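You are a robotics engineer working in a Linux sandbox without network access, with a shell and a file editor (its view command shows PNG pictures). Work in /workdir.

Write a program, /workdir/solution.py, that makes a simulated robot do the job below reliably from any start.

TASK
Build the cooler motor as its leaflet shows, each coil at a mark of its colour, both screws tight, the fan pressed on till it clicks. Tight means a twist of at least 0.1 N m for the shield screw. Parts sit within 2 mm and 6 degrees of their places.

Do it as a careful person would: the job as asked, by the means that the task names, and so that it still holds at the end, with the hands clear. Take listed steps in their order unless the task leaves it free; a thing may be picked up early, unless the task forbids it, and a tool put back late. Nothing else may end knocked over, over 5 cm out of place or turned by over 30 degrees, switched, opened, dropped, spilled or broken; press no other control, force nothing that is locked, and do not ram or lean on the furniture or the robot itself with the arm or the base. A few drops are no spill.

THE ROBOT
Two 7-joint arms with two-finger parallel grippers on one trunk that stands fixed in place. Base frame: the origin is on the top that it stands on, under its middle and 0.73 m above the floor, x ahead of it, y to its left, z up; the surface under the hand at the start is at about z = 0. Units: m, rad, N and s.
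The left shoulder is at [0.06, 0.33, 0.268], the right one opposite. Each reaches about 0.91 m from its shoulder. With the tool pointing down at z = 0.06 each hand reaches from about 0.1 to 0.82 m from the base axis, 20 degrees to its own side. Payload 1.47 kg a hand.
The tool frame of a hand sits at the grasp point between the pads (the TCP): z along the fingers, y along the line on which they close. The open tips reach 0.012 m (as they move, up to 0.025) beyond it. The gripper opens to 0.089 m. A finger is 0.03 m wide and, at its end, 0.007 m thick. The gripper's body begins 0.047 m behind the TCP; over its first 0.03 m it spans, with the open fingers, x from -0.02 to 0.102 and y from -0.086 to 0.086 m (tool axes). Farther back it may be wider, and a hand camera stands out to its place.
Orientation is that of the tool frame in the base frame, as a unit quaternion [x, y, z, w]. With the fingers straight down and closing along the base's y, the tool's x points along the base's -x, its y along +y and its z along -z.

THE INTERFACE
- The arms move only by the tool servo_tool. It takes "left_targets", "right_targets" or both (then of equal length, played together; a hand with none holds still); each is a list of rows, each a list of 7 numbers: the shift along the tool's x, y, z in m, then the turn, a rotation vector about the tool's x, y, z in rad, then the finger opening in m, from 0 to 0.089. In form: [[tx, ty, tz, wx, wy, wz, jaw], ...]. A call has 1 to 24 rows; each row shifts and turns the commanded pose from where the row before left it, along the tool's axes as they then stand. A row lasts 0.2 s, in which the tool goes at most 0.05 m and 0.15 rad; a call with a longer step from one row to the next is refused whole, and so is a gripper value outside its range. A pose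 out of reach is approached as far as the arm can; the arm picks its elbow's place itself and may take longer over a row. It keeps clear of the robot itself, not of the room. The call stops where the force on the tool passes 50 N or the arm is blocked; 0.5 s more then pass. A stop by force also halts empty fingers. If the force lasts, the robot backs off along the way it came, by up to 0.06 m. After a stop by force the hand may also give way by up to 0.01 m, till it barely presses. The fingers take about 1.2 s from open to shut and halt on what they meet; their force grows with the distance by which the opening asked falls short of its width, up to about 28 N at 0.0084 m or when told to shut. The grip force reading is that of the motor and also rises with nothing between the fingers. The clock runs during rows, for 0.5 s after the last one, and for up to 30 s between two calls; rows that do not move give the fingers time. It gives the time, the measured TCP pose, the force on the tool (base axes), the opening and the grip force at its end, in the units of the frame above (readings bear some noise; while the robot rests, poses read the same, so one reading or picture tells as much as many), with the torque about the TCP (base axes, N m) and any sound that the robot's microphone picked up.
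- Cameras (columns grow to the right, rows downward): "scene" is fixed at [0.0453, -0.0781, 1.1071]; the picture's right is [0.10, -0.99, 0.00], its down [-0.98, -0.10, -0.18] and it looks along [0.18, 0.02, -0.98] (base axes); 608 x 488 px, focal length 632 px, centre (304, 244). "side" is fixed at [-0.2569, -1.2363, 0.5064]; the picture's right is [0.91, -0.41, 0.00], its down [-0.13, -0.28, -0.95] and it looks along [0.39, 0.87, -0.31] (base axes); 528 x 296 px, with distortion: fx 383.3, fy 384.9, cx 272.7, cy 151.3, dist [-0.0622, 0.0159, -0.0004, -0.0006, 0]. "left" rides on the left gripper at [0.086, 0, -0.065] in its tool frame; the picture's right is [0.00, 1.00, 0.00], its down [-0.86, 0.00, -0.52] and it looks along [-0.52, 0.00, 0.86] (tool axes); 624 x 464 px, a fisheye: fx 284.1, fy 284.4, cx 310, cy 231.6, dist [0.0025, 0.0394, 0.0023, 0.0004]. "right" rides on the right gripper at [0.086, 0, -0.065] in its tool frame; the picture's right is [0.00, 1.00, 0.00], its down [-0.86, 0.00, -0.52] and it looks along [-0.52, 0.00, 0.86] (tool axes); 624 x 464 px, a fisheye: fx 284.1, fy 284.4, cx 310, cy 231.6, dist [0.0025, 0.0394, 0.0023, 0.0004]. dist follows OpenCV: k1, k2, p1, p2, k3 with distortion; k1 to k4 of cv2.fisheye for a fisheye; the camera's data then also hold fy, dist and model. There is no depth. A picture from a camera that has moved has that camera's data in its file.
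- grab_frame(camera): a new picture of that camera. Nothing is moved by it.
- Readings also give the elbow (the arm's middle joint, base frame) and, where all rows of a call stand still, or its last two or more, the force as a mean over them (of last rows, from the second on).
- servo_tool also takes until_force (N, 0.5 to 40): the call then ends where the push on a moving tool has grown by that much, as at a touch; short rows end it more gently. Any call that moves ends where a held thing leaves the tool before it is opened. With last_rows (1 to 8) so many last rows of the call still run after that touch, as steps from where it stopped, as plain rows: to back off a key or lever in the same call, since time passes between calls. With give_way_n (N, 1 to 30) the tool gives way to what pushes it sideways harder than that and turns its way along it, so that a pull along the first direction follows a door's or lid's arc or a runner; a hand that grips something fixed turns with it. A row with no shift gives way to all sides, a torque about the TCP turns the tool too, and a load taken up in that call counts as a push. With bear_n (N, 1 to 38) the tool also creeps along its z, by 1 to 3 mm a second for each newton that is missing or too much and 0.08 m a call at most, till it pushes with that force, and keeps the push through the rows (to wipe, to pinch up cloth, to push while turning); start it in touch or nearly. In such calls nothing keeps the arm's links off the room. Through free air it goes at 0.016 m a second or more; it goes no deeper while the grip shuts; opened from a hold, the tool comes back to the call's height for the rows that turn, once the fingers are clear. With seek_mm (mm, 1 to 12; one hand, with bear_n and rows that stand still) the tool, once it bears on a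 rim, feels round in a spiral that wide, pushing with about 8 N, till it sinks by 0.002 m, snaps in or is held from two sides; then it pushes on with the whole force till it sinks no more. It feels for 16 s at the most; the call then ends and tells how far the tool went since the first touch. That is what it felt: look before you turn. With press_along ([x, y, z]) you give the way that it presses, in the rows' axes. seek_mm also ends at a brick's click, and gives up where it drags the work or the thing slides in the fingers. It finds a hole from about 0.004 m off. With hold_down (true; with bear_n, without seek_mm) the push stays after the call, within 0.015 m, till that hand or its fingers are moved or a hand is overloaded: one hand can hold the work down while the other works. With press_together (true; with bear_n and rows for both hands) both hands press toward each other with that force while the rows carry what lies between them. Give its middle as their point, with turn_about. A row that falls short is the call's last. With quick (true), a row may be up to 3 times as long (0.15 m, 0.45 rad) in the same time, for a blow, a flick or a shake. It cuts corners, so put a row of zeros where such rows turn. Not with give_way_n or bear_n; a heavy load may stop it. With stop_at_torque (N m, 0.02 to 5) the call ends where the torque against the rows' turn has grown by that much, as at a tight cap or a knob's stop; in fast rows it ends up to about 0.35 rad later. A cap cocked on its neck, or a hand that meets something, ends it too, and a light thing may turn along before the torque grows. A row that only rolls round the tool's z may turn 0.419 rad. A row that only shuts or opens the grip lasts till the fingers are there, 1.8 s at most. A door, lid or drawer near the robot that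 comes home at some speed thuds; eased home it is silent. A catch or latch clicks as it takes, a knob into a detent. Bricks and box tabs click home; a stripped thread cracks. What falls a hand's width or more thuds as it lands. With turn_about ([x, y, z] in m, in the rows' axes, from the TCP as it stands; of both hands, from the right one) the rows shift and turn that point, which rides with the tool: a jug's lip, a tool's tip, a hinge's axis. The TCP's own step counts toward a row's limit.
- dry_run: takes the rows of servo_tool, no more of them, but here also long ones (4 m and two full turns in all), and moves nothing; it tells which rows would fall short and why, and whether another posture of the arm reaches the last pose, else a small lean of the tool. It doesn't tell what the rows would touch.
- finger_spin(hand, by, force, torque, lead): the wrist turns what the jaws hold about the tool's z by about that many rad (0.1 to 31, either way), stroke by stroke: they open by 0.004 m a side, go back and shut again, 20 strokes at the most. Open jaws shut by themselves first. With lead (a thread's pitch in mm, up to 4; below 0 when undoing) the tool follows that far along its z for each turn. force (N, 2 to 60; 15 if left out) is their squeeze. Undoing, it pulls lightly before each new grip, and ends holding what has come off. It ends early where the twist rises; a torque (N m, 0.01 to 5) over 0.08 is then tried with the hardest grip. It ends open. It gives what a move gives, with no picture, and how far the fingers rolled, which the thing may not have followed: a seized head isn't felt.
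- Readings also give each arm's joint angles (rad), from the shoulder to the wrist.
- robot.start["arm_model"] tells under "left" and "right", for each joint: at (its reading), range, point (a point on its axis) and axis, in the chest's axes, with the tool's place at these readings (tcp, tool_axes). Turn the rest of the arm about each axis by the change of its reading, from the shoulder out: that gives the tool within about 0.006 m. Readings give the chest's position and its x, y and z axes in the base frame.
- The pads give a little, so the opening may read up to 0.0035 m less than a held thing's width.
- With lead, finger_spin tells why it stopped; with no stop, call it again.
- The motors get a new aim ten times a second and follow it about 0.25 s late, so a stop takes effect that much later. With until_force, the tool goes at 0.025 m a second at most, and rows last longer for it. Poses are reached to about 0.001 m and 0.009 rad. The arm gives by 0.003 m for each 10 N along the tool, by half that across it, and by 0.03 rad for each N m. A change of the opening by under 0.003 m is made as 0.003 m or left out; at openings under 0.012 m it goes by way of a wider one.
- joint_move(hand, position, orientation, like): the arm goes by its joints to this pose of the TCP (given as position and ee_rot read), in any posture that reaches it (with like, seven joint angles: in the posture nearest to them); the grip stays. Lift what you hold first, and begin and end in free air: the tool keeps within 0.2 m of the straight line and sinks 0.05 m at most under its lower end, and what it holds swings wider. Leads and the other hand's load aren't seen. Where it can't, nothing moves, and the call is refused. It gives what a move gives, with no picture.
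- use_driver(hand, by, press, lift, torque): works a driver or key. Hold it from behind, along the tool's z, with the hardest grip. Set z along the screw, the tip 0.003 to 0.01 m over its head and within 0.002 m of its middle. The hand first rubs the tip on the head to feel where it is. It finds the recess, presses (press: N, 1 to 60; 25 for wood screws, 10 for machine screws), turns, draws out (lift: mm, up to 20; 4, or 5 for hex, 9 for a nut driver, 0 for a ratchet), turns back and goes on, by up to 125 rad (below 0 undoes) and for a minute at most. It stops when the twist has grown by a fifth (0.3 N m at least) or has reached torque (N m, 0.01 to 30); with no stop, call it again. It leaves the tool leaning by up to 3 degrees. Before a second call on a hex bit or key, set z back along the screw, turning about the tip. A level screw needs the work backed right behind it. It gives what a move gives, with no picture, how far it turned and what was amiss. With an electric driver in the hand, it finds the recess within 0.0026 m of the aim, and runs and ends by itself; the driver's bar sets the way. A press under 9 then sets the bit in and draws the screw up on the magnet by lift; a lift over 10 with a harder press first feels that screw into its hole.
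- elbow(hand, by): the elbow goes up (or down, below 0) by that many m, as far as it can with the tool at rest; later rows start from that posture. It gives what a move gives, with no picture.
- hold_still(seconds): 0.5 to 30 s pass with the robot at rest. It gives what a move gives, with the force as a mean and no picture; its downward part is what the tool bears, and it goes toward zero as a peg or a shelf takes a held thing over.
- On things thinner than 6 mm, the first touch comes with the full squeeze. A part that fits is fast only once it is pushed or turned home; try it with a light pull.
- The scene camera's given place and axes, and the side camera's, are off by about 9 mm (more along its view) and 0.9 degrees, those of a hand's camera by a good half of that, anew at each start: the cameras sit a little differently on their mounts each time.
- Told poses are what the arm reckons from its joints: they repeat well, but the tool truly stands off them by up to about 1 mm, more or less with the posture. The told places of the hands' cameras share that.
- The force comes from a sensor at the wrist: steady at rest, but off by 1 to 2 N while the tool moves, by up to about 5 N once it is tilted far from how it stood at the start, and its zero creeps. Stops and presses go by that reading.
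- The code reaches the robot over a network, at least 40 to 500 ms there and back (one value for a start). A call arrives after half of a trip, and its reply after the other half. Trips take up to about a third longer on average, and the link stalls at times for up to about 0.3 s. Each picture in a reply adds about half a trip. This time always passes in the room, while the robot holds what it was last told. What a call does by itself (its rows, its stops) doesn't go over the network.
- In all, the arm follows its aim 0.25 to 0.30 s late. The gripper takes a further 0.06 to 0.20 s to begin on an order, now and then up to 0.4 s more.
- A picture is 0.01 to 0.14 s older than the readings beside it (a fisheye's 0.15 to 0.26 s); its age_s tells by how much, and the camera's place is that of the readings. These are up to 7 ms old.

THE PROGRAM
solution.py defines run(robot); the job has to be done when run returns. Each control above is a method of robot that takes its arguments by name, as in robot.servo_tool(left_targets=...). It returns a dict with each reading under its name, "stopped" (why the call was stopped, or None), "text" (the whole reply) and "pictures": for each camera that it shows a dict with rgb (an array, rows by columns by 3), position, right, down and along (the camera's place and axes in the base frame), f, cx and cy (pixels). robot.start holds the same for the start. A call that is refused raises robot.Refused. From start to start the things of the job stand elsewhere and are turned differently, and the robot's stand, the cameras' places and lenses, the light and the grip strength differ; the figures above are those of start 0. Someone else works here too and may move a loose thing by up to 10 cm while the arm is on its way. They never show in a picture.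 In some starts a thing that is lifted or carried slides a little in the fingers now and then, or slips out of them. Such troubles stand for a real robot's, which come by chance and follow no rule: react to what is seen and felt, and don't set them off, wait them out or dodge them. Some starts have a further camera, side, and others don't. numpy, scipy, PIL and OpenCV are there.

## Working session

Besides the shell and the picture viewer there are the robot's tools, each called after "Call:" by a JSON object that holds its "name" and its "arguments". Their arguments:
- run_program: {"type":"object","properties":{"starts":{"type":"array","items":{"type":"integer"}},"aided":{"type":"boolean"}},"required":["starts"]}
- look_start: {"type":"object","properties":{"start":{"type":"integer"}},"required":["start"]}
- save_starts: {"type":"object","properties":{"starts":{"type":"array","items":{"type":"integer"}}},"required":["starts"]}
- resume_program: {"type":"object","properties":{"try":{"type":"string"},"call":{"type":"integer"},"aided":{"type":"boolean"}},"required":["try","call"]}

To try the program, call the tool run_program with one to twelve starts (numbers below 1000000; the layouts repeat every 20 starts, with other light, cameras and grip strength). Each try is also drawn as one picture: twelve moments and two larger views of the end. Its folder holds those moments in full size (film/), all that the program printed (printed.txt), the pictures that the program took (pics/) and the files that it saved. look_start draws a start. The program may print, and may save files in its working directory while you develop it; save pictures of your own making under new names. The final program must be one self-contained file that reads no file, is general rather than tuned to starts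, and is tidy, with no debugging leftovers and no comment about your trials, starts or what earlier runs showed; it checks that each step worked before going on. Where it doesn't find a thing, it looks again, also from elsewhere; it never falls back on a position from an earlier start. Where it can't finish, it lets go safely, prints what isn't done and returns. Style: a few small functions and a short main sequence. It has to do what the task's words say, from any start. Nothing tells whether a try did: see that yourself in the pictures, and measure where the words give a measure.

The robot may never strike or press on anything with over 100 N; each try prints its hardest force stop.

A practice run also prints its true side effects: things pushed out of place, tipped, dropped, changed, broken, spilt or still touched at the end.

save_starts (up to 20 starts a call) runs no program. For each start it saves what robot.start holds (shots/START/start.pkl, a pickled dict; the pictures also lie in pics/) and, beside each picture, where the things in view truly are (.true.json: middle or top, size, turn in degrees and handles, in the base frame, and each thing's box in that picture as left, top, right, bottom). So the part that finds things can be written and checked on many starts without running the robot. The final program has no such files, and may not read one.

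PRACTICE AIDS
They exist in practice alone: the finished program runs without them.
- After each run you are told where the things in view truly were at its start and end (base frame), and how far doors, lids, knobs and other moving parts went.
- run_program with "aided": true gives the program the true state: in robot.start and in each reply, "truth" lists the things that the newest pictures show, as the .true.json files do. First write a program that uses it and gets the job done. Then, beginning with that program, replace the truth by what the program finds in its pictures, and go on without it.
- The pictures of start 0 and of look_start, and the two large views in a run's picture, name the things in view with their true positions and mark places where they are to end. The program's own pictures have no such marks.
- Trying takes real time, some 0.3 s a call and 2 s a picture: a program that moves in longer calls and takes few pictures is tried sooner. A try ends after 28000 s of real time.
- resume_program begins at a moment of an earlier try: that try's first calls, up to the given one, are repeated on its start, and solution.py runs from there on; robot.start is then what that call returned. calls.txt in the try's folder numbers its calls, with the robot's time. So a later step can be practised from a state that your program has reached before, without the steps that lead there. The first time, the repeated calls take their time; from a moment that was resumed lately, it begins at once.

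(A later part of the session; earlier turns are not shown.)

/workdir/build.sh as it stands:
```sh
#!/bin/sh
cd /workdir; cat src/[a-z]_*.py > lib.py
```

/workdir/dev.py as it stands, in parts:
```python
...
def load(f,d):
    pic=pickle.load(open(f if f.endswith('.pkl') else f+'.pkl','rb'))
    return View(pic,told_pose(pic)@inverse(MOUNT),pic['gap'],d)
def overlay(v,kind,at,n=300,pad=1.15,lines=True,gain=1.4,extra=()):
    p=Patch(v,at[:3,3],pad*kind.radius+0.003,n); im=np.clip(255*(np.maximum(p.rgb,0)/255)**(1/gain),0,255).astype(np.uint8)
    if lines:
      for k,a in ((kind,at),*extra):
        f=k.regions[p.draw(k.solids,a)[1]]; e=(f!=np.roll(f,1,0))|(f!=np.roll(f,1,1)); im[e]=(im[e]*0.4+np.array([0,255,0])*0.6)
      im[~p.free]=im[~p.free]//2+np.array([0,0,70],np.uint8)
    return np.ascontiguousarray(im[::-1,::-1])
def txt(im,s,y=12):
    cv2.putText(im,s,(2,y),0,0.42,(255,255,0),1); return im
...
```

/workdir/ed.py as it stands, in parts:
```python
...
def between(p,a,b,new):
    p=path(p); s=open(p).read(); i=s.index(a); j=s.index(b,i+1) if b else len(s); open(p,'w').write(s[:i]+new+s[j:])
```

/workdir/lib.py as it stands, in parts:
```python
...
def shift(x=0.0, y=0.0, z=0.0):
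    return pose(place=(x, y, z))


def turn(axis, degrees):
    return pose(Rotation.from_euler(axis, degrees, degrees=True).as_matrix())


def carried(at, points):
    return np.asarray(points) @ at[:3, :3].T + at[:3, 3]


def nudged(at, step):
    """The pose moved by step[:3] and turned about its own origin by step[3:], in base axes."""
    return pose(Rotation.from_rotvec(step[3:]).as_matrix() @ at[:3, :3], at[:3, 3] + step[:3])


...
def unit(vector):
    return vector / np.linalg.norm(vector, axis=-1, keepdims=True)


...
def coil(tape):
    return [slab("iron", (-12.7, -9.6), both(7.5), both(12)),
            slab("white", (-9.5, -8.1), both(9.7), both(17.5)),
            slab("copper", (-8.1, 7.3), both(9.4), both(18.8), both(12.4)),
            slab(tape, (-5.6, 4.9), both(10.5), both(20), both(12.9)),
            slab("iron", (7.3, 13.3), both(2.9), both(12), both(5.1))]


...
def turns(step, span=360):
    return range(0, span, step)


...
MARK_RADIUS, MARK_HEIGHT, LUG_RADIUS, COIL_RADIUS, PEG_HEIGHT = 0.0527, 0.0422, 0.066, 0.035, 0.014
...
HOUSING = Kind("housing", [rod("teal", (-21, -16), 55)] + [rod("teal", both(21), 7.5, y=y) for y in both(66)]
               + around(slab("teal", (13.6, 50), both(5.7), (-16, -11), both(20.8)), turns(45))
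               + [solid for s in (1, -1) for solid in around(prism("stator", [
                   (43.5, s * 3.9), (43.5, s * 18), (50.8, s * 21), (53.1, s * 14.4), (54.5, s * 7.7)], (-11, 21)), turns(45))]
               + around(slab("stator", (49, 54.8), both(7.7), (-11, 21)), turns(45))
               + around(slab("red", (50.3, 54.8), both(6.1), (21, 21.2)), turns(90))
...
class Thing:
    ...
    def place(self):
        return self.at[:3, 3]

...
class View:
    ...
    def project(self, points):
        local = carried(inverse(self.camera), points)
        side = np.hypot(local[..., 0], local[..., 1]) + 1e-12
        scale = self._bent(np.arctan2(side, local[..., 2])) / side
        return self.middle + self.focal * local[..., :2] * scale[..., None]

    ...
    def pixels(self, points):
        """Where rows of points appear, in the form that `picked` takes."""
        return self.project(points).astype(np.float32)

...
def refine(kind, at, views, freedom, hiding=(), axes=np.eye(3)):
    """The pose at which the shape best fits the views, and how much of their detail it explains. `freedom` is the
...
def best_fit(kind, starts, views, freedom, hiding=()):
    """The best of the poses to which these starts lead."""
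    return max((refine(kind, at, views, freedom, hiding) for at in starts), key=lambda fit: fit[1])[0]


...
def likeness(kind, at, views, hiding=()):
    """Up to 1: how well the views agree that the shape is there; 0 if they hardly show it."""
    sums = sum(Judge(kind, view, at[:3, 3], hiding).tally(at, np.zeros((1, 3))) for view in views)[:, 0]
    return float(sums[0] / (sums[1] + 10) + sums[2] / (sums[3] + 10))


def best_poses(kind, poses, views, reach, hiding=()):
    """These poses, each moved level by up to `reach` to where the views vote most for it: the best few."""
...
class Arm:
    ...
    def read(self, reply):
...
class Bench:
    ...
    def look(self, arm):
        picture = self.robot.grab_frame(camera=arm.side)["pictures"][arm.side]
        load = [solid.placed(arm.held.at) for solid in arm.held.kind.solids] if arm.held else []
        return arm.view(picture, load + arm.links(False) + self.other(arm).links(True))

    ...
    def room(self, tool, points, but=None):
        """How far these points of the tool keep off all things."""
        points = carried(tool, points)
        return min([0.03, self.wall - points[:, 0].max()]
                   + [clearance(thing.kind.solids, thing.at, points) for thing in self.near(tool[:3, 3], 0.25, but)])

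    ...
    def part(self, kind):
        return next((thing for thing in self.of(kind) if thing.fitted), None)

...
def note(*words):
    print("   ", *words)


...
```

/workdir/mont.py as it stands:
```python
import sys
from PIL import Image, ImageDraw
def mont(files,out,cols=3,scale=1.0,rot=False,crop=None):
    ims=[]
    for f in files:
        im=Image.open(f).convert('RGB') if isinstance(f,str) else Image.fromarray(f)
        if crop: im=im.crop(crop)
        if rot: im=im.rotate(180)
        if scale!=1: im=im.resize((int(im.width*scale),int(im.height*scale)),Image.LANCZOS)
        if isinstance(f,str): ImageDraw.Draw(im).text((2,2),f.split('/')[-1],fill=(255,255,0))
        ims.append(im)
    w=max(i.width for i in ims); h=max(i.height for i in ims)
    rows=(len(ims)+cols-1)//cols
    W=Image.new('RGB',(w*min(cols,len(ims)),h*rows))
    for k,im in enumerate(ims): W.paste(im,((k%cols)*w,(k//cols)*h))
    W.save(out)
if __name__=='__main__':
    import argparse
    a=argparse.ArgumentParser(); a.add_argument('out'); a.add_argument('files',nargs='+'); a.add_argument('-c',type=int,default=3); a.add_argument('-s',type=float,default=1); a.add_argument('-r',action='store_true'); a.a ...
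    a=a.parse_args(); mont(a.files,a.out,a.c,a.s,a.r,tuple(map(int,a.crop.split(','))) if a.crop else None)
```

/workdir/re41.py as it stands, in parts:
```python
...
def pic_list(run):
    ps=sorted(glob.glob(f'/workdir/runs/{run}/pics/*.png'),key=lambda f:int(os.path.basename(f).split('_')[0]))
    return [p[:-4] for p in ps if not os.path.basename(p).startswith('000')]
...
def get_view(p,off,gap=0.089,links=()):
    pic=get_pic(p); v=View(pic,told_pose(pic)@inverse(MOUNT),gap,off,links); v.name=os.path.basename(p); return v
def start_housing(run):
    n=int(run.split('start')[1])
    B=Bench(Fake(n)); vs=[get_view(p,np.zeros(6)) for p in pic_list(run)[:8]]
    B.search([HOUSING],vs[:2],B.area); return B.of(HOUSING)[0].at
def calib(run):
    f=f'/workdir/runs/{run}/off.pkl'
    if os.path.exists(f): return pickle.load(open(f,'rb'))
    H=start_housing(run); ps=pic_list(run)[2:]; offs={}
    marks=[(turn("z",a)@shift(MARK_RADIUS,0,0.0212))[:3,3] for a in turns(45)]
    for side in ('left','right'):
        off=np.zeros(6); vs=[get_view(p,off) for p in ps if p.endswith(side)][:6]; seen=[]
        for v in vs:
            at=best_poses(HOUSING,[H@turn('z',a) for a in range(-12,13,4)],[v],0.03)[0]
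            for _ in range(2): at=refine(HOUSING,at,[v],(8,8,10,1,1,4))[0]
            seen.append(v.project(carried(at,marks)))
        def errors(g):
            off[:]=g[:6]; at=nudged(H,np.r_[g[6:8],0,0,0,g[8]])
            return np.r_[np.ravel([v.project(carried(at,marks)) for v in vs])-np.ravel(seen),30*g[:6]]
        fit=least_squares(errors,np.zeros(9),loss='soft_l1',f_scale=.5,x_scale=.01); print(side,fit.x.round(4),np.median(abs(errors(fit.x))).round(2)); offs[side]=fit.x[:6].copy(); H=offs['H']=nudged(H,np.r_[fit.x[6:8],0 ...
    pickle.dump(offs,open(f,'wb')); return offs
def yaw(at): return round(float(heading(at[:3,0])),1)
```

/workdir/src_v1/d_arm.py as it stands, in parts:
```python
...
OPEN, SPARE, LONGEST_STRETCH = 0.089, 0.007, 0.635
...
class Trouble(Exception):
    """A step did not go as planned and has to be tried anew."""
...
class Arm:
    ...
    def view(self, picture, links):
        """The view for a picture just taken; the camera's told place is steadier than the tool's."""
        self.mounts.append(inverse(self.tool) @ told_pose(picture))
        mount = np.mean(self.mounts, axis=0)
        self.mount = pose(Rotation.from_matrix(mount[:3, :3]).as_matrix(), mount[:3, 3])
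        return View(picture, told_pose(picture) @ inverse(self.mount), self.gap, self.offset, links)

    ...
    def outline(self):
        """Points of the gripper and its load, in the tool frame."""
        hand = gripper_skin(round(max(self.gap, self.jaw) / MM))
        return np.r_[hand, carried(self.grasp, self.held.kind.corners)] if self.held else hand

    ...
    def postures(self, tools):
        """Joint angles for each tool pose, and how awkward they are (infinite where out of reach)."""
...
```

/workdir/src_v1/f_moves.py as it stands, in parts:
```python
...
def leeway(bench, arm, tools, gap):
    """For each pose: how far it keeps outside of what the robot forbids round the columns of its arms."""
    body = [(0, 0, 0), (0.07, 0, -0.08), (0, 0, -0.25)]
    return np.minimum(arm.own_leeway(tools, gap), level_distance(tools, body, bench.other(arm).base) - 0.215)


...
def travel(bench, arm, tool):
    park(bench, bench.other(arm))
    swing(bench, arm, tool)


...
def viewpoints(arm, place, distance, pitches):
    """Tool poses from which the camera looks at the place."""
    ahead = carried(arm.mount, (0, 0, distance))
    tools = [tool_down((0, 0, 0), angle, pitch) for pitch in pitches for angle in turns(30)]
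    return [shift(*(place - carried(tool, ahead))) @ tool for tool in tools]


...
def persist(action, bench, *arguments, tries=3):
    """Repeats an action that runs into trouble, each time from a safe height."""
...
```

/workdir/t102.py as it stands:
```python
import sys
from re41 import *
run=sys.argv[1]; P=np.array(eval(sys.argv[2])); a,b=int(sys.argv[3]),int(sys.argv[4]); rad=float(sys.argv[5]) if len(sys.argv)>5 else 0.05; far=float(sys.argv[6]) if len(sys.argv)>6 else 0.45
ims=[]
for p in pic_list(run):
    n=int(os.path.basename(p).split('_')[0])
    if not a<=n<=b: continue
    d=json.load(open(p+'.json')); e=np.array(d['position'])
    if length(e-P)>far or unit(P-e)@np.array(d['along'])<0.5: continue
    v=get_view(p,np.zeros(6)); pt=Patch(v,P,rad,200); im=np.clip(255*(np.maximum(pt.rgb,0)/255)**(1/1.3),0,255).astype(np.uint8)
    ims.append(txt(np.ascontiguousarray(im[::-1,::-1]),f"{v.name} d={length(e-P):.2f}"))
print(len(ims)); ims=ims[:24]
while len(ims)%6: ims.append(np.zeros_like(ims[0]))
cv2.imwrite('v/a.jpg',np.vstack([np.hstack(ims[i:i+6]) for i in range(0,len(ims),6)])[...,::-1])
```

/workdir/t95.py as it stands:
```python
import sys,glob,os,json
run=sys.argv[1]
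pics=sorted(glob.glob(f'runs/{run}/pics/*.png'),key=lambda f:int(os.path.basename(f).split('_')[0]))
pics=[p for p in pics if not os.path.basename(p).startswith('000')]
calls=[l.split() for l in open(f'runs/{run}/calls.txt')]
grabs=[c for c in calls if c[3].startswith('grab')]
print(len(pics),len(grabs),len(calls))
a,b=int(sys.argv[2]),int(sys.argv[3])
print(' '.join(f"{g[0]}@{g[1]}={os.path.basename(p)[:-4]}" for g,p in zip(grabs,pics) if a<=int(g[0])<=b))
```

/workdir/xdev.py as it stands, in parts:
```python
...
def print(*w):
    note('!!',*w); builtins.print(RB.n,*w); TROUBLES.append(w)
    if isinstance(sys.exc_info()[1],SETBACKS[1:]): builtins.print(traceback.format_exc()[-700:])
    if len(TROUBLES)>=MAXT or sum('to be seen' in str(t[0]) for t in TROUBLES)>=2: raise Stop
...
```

View /workdir/v/a.jpg

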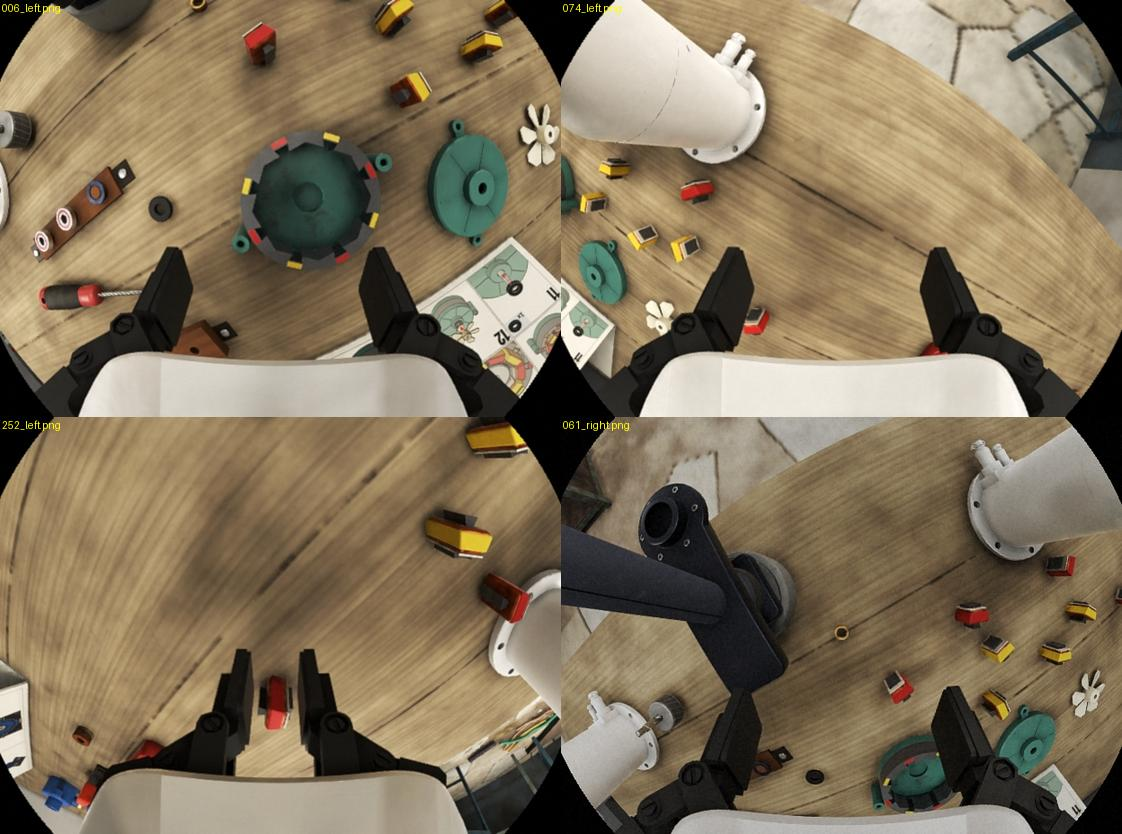

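```bash
cd /workdir && cat > t105.py <<'E'
from re41 import *
import sys
run=sys.argv[1]; side=sys.argv[2]
H=start_housing(run); print(H[:3,3],yaw(H)); ps=pic_list(run)[2:]
marks=[(turn("z",a)@shift(MARK_RADIUS,0,0.0212))[:3,3] for a in turns(45)]
off=np.zeros(6); vs=[get_view(p,off) for p in ps if p.endswith(side)][:6]; ims=[]
for v in vs:
    at=best_poses(HOUSING,[H@turn('z',a) for a in range(-12,13,4)],[v],0.03)[0]; a0=at
    for _ in range(2): at,ex=refine(HOUSING,at,[v],(8,8,10,1,1,4))
    print(v.name,a0[:3,3],yaw(a0),at[:3,3],yaw(at),round(ex),round(likeness(HOUSING,at,[v]),2)); ims.append(txt(overlay(v,HOUSING,at,300),v.name))
cv2.imwrite('v/a.jpg',np.vstack([np.hstack(ims[:3]),np.hstack(ims[3:])])[...,::-1])
E
python t105.py 044_start129 left | cut -c1-200
```

```text
    housing teal 9 [(0.386, 0.227, 0.24), (0.316, 0.068, 0.54)]
[0.3157 0.0679 0.021 ] -0.0
006_left [0.3058 0.058  0.021 ] -0.0 [0.3072 0.0566 0.0151] 0.5 2318 0.54
010_left [0.3058 0.0628 0.021 ] -0.0 [0.31   0.059  0.0045] 0.0 4072 0.77
013_left [0.3058 0.058  0.021 ] -0.0 [0.3088 0.0562 0.0156] -0.0 2168 0.56
017_left [0.3106 0.058  0.021 ] -0.0 [0.3071 0.0635 0.005 ] 0.2 4910 0.78
020_left [0.3106 0.0628 0.021 ] 4.0 [0.3083 0.061  0.0132] 1.7 1405 0.56
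023_left [0.3058 0.0628 0.021 ] 4.0 [0.3048 0.0564 0.0043] 0.3 4171 0.78
```

View /workdir/v/a.jpg

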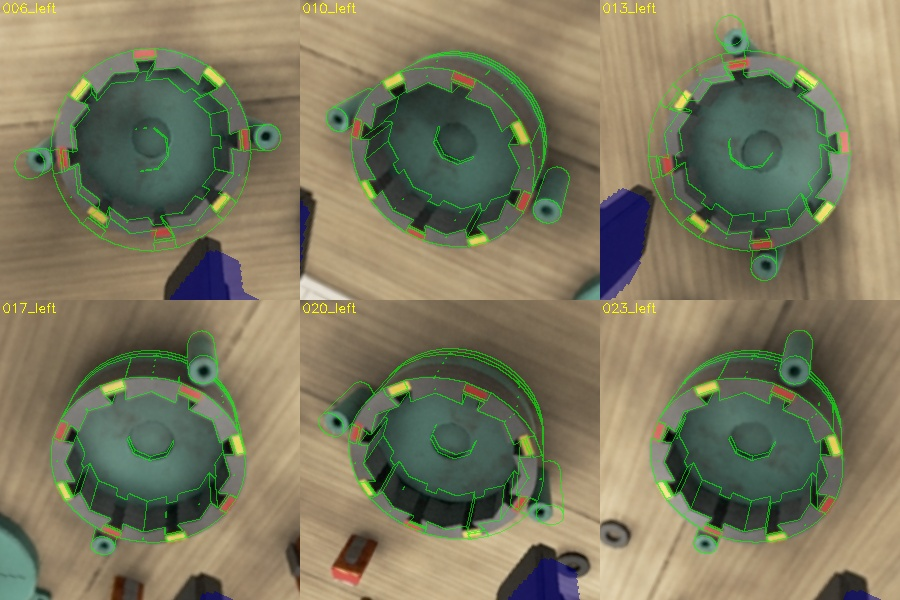

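```bash
cd /workdir && cat > e_6.py <<'E'
from ed import *
f='src/f_moves.py'
between(f,'def calibrate(bench, arm):','def persist(','''def marks_in(view, housing):
    """Where a view shows the housing's marks, though its camera may be well off its told place."""
    at = best_poses(HOUSING, [housing @ turn("z", angle) for angle in range(-12, 13, 4)], [view], 0.03)[0]
    starts = [shift(*unit(at[:3, 3] - view.eye) * depth) @ at for depth in (-0.014, 0, 0.014)]
    for _ in range(2):
        starts = [best_fit(HOUSING, starts, [view], (8, 8, 10, 1, 1, 4))]
    return view.project(carried(starts[0], MARKS))


def measure_mount(offset, housing, views):
    """Sets the offset at which the camera of these views agrees with itself on the housing; gives the misfit in pixels."""
    def errors(guess):
        offset[:] = guess[:6]
        at = nudged(housing.at, np.r_[guess[6:8], 0, 0, 0, guess[8]])
        return np.r_[np.ravel([view.project(carried(at, MARKS)) for view in views]) - seen, 30 * guess[:6]]

    seen = np.ravel([marks_in(view, housing.at) for view in views])
    fit = least_squares(errors, np.r_[offset, 0, 0, 0], loss="soft_l1", f_scale=0.5, x_scale=0.01)
    misfit = np.median(np.abs(errors(fit.x)))
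    note("calibrated", fit.x.round(4), round(misfit, 2), np.abs(errors(fit.x)[:-6]).reshape(len(views), -1).mean(1).round(2))
    housing.at = nudged(housing.at, np.r_[fit.x[6:8], 0, 0, 0, fit.x[8]])
    return misfit


def calibrate(bench, arm):
    """Finds how the hand's camera truly sits, from the housing's marks seen from several sides."""
    housing, hand = bench.part(HOUSING), arm.outline()
    tools = [tool @ shift(y=aside) for distance in (0.2, 0.27) for aside in (0, 0.04, -0.04)
             for tool in viewpoints(arm, housing.place, distance, (0, 20, 35))]
    angles, costs = arm.postures(tools)
    usable = [index for index in np.flatnonzero((costs < costs.min() + 1.5) & (leeway(bench, arm, np.array(tools), OPEN) > 0))
              if carried(tools[index], hand)[:, 2].min() > 0.11 and bench.room(tools[index], hand[::4]) > 0.025]
    traits = np.array([[*carried(inverse(tools[index]), housing.place) / 0.1, *tools[index][:2, 1]] for index in usable])
    chosen, views = [0], []
    for _ in range(5):
        chosen.append(np.linalg.norm(traits[:, None] - traits[chosen], axis=2).min(1).argmax())
    for index in sorted((usable[number] for number in chosen), key=lambda index: angles[index, 6]):
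        travel(bench, arm, tools[index])
        views.append(bench.look(arm))
    if all(measure_mount(arm.offset, housing, views) > allowed for allowed in (0.3, 0.4, 0.8)):
        raise Trouble(f"the {arm.side} camera's pictures disagree")
    return views


''')
E
cat ed.py; grep -n "MARK_RADIUS\b.*=" src/*.py; grep -n "offset" src/d_arm.py
```

```text
def path(p): return 'src/'+p.removeprefix('src/').removesuffix('.py')+'.py'
def sub(p,a,b):
    p=path(p); s=open(p).read(); assert a in s,(p,a[:60]); open(p,'w').write(s.replace(a,b,1))
def between(p,a,b,new):
    p=path(p); s=open(p).read(); i=s.index(a); j=s.index(b,i+1) if b else len(s); open(p,'w').write(s[:i]+new+s[j:])
src/b_things.py:73:MARK_RADIUS, MARK_HEIGHT, LUG_RADIUS, COIL_RADIUS, PEG_HEIGHT = 0.0527, 0.0422, 0.066, 0.035, 0.014
39:        self.offset, self.mounts, self.held, self.grasp = np.zeros(6), [], None, None
62:        return View(picture, told_pose(picture) @ inverse(self.mount), self.gap, self.offset, links)
66:        return View(view.picture, view.tool, self.gap, self.offset)
```

```bash
cd /workdir && awk '$2>3000 && $2<4050 {d=$2-p; p=$2; if ($4!="grab_frame") printf "%s:%s%s(%.0f) ", $1, $2, substr($4,1,1), d}' runs/044_start129/calls.txt | cut -c1-4000; echo; python t95.py 044_start129 1130 1460 | tr ' ' '\n' | awk 'NR%3==0' | tr '\n' ' ' | cut -c1-2000
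```

```text
1115:3002.9j(3003) 1117:3009.8j(7) 1119:3016.7j(7) 1121:3020.9j(4) 1123:3052.6j(32) 1124:3055.2j(3) 1126:3057.8j(2) 1128:3061.9j(4) 1130:3065.4j(3) 1132:3067.9j(2) 1134:3069.7j(2) 1136:3073.6j(4) 1138:3076.6j(3) 1140:3083.5j(7) 1142:3087.7j(4) 1144:3090.2j(2) 1145:3093.5j(3) 1147:3097.4j(4) 1149:3101.2j(4) 1151:3138.0j(37) 1153:3145.1j(7) 1155:3148.8j(4) 1157:3151.5j(3) 1159:3155.2j(4) 1161:3162.3j(7) 1163:3164.4j(2) 1165:3166.1j(2) 1167:3173.1j(7) 1169:3176.8j(4) 1171:3179.5j(3) 1173:3182.2j(3) 1175:3186.7j(4) 1177:3190.8j(4) 1179:3194.0j(3) 1181:3196.6j(2) 1182:3198.7j(2) 1183:3201.8j(3) 1185:3206.0j(4) 1186:3208.4s(2) 1188:3210.5j(2) 1189:3212.2j(2) 1191:3216.6j(4) 1193:3220.3j(4) 1195:3227.4j(7) 1197:3234.5j(7) 1199:3241.4j(7) 1201:3248.2j(7) 1203:3252.4j(4) 1205:3284.3j(32) 1206:3287.0j(3) 1208:3288.9j(2) 1210:3293.8j(5) 1212:3296.5j(3) 1214:3298.9j(2) 1216:3301.3j(2) 1218:3306.0j(4) 1220:3308.9j(3) 1222:3315.8j(7) 1224:3320.0j(4) 1226:3322.5j(2) 1227:3325.8j(3) 1229:3329.8j(4) 1231:3333.7j(4) 1233:3370.5j(37) 1235:3377.6j(7) 1237:3381.2j(4) 1239:3384.0j(3) 1241:3387.7j(4) 1243:3394.7j(7) 1245:3396.7j(2) 1247:3398.3j(2) 1249:3405.2j(7) 1251:3408.9j(4) 1253:3411.0j(2) 1255:3412.9j(2) 1257:3417.6j(4) 1259:3421.9j(4) 1261:3425.1j(3) 1263:3428.4j(3) 1264:3430.5j(2) 1265:3433.6j(3) 1267:3437.8j(4) 1268:3440.8s(3) 1270:3443.6j(3) 1271:3445.3j(2) 1273:3449.7j(4) 1275:3453.4j(4) 1277:3460.5j(7) 1279:3467.4j(7) 1281:3474.3j(7) 1283:3481.2j(7) 1285:3485.4j(4) 1287:3517.8j(32) 1288:3519.7j(2) 1289:3521.0s(1) 1290:3522.4j(1) 1291:3526.0j(4) 1293:3528.8j(3) 1295:3532.0j(3) 1297:3534.4j(2) 1299:3539.1j(5) 1301:3542.0j(3) 1303:3548.8j(7) 1305:3553.1j(4) 1307:3555.6j(2) 1308:3559.0j(3) 1310:3563.7j(4) 1312:3567.5j(4) 1314:3604.3j(37) 1316:3611.4j(7) 1318:3615.1j(4) 1320:3617.1j(2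) 1321:3618.2j(1) 1322:3619.2j(1) 1324:3622.9j(4) 1326:3630.0j(7) 1328:3632.0j(2) 1330:3633.5j(1) 1332:3640.5j(7) 1334:3644.2j(4) 1336:3646.9j(3) 1338:3649.6j(3) 1340:3654.1j(4) 1342:3658.4j(4) 1344:3661.6j(3) 1346:3664.1j(2) 1347:3666.2j(2) 1348:3669.3j(3) 1350:3673.5j(4) 1351:3675.8s(2) 1353:3677.8j(2) 1354:3679.6j(2) 1356:3684.0j(4) 1358:3687.7j(4) 1360:3694.8j(7) 1362:3701.7j(7) 1364:3708.6j(7) 1366:3715.5j(7) 1368:3719.7j(4) 1370:3751.4j(32) 1371:3754.1j(3) 1373:3756.6j(2) 1375:3760.7j(4) 1377:3764.1j(3) 1379:3766.6j(2) 1381:3769.0j(2) 1383:3773.6j(4) 1385:3776.5j(3) 1387:3783.4j(7) 1389:3787.6j(4) 1391:3790.0j(2) 1392:3793.4j(3) 1394:3797.2j(4) 1396:3801.0j(4) 1398:3837.8j(37) 1400:3844.9j(7) 1402:3848.5j(4) 1404:3850.7j(2) 1406:3854.3j(4) 1408:3861.3j(7) 1410:3863.4j(2) 1412:3865.6j(2) 1414:3868.1j(2) 1415:3869.1s(1) 1416:3870.5j(1) 1417:3871.3s(1) 1418:3872.8j(2) 1419:3874.6j(2) 1420:3877.4j(3) 1422:3881.5j(4) 1424:3884.5j(3) 1426:3887.1j(2) 1427:3889.9j(3) 1428:3893.0j(3) 1430:3897.2j(4) 1431:3899.4s(2) 1433:3901.5j(2) 1434:3903.2j(2) 1436:3907.6j(4) 1438:3911.3j(4) 1440:3918.4j(7) 1442:3925.3j(7) 1444:3932.2j(7) 1446:3939.0j(7) 1448:3943.2j(4) 1450:3975.1j(32) 1451:3977.7j(3) 1453:3980.2j(2) 1455:3984.3j(4) 1457:3987.8j(3) 1459:3990.3j(2) 1461:3992.0j(2) 1463:3995.9j(4) 1465:3999.6j(4) 1467:4006.4j(7) 1469:4010.7j(4) 1471:4013.2j(2) 1472:4016.5j(3) 1474:4020.3j(4) 1476:4024.2j(4) 

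1609 1135@3069.8=1202_left 1141@3083.6=1209_left 1148@3097.5=1216_right 1154@3145.2=1222_right 1160@3155.4=1228_right 1166@3166.3=1234_right 1172@3179.6=1240_right 1178@3191.0=1246_right 1187@3208.6=1255_left 1194@3220.5=1262_left 1200@3241.5=1269_left 1207@3287.1=1276_left 1213@3296.6=1282_left 1219@3306.1=1288_left 1225@3320.2=1294_left 1232@3333.8=1301_right 1238@3381.4=1307_right 1244@3394.8=1313_right 1250@3405.3=1319_right 1256@3413.1=1326_right 1262@3425.2=1332_right 1272@3445.4=1342_left 1278@3460.6=1348_left 1284@3481.3=1354_left 1294@3528.9=1364_left 1300@3539.2=1370_left 1306@3553.2=1376_left 1313@3567.6=1383_right 1319@3615.2=1390_right 1327@3630.1=1398_right 1333@3640.6=1404_right 1339@3649.7=1410_right 1345@3661.7=1416_right 1355@3679.7=1426_left 1361@3694.9=1432_left 1367@3715.6=1438_left 1374@3756.7=1445_left 1380@3766.7=1451_left 1386@3776.6=1457_left 1393@3793.5=1464_right 1399@3838.0=1471_right 1405@3850.8=1477_right 1411@3863.5=1483_right 1423@3881.7=1495_right 1432@3899.6=1504_left 1439@3911.4=1511_left 1445@3932.3=1517_left 1452@3977.8=1524_left 1458@3987.9=1530_left 
```

```bash
cd /workdir && python - <<'E'
import re
s=open('e_6.py').read()
s+='''sub('b_things',"\\n\\n\\ndef coil(" if False else "MARK_RADIUS, MARK_HEIGHT, LUG_RADIUS, COIL_RADIUS, PEG_HEIGHT = 0.0527, 0.0422, 0.066, 0.035, 0.014\\n","MARK_RADIUS, MARK_HEIGHT, LUG_RADIUS, COIL_RADIUS, PEG_HEIGHT = 0.0527, 0.0422, 0.066, 0.035, 0.014\\nMARKS = [(turn('z', angle) @ shift(MARK_RADIUS, 0, 0.0212))[:3, 3] for angle in turns(45)]  # from the housing's middle\\n".replace("'z'",'"z"'))
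'''
open('e_6.py','w').write(s)
E
cp -r src src_v2 && python e_6.py && ./build.sh && python - <<'E'
s=open('/workdir/re41.py').read()
i=s.index("    marks=[("); j=s.index("    pickle.dump(offs")
s=s[:i]+'''    T=Thing(HOUSING,H)
    for side in ('left','right'):
        off=np.zeros(6); vs=[get_view(p,off) for p in ps if p.endswith(side)][:6]
        all(measure_mount(off,T,vs)>a for a in (.3,.4,.8)); offs[side]=off; offs['H']=T.at
'''+s[j:]
open('/workdir/re41.py','w').write(s)
E
rm -f runs/044_start129/off.pkl; (for n in 129 137 123 136 122 124 125 126 127 132 134 135; do echo $n; OMP_NUM_THREADS=1 python -c "from re41 import *; calib('044_start$n')" | grep calib; done > o1.txt 2>&1 &) ; python t95.py 044_start129 1280 1296; python t95.py 044_start129 1316 1326;  python t95.py 044_start129 1408 1423; python - <<'E'
import json,glob,numpy as np
for n in (1356,1358,1363,1364,1388,1390,1394,1483,1485,1494):
    for f in glob.glob(f'/workdir/runs/044_start129/pics/{n}_*.json'):
        d=json.load(open(f)); print(f[-15:],d['position'],d['along'],d['down'])
E
```

```text
677 677 1609
1280@3467.6=1350_left 1282@3474.4=1352_left 1284@3481.3=1354_left 1286@3485.5=1356_left 1292@3526.2=1362_left 1294@3528.9=1364_left 1296@3532.1=1366_left
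677 677 1609
1317@3611.5=1388_right 1319@3615.2=1390_right 1323@3619.3=1394_right 1325@3623.0=1396_right
677 677 1609
1409@3861.5=1481_right 1411@3863.5=1483_right 1413@3865.7=1485_right 1421@3877.5=1493_right 1423@3881.7=1495_right
/1356_left.json [0.5667, 0.5655, 0.2243] [-0.1345, -0.0788, -0.9878] [-0.855, -0.4947, 0.1559]
/1364_left.json [0.2991, 0.0209, 0.296] [-0.0012, 0.1603, -0.9871] [-0.0034, 0.9871, 0.1603]
1388_right.json [0.3605, -0.3811, 0.2296] [0.0757, -0.1371, -0.9877] [0.4917, -0.8565, 0.1566]
1390_right.json [0.5712, -0.4112, 0.2296] [-0.1565, -0.001, -0.9877] [-0.9877, 0.0008, 0.1565]
1394_right.json [0.571, -0.2518, 0.2296] [-0.1603, 0.0002, -0.987] [-0.987, 0.0031, 0.1603]
1483_right.json [0.0935, -0.0905, 0.2444] [-0.1502, -0.0055, -0.9886] [0.9887, 0.0, -0.1502]
1485_right.json [0.1827, -0.0907, 0.229] [0.163, -0.0034, -0.9866] [0.9866, -0.0019, 0.163]
```

```bash
cd /workdir && python mont.py v/a.jpg runs/044_start129/pics/{1276_left,1356_left,1362_left,1364_left,1390_right,1394_right,1396_right,1485_right,1493_right}.png -c 3 -s 0.62; cat o1.txt | cut -c1-170
```

```text
129
```

View /workdir/v/a.jpg

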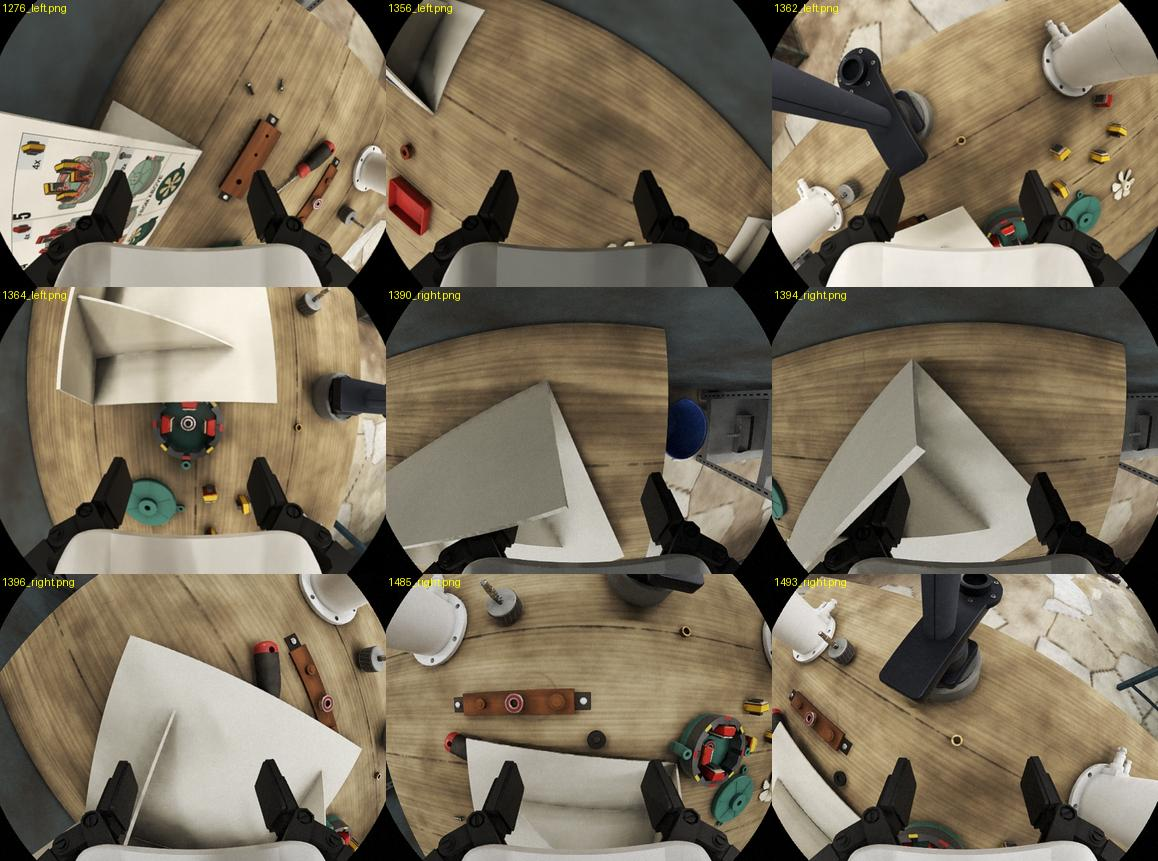

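```bash
cd /workdir && python t102.py 044_start123 "(.305,.06,.03)" 400 640 0.085 0.36; cat o1.txt | cut -c1-170
```

```text
60
129
```

View /workdir/v/a.jpg

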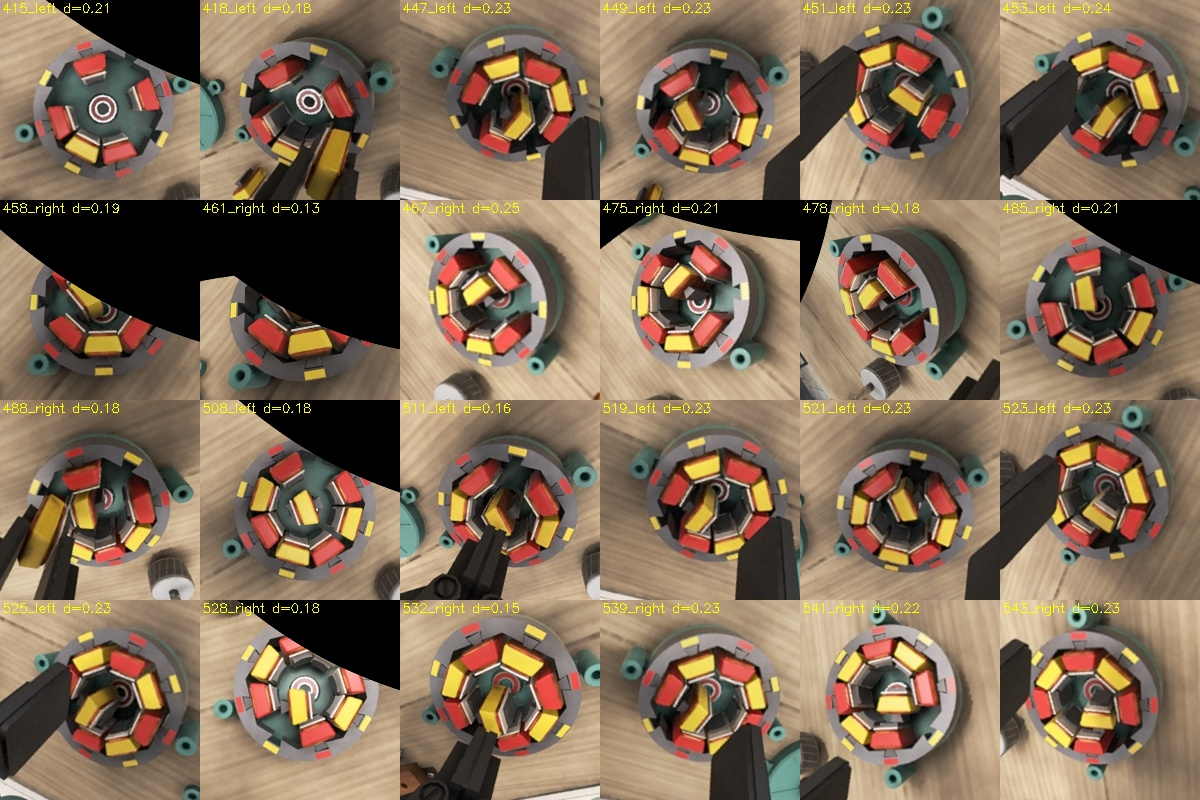

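```bash
cd /workdir && python t102.py 044_start137 "(.355,.01,.03)" 150 400 0.075 0.25; cp v/a.jpg v/b.jpg; python t95.py 044_start137 100 380 | cut -c1-1500; cat o1.txt | cut -c1-170
```

```text
21
130 130 730
100@266.9=126_left 106@277.1=132_left 109@283.9=136_left 125@320.4=154_right 128@326.2=157_right 134@337.9=164_right 137@345.7=167_right 155@387.2=187_left 158@392.4=190_left 164@406.2=197_left 172@422.0=206_left 175@427.9=209_left 181@439.3=215_left 184@446.1=219_left 201@492.2=237_left 204@497.6=241_left 210@511.8=247_left 218@527.6=256_left 221@533.7=259_left 227@546.6=265_left 230@554.4=269_left 248@597.2=288_left 251@602.5=291_left 257@615.7=298_left 265@632.0=306_left 268@638.1=309_left 274@651.9=316_left 277@660.0=319_left 295@698.6=338_right 298@704.4=341_right 304@715.3=347_right 307@724.5=351_right 324@759.4=369_left 327@765.3=372_left 333@776.9=378_left 336@784.5=381_left 354@821.3=400_right 357@826.8=403_right 363@839.6=409_right 366@846.9=413_right
129
```

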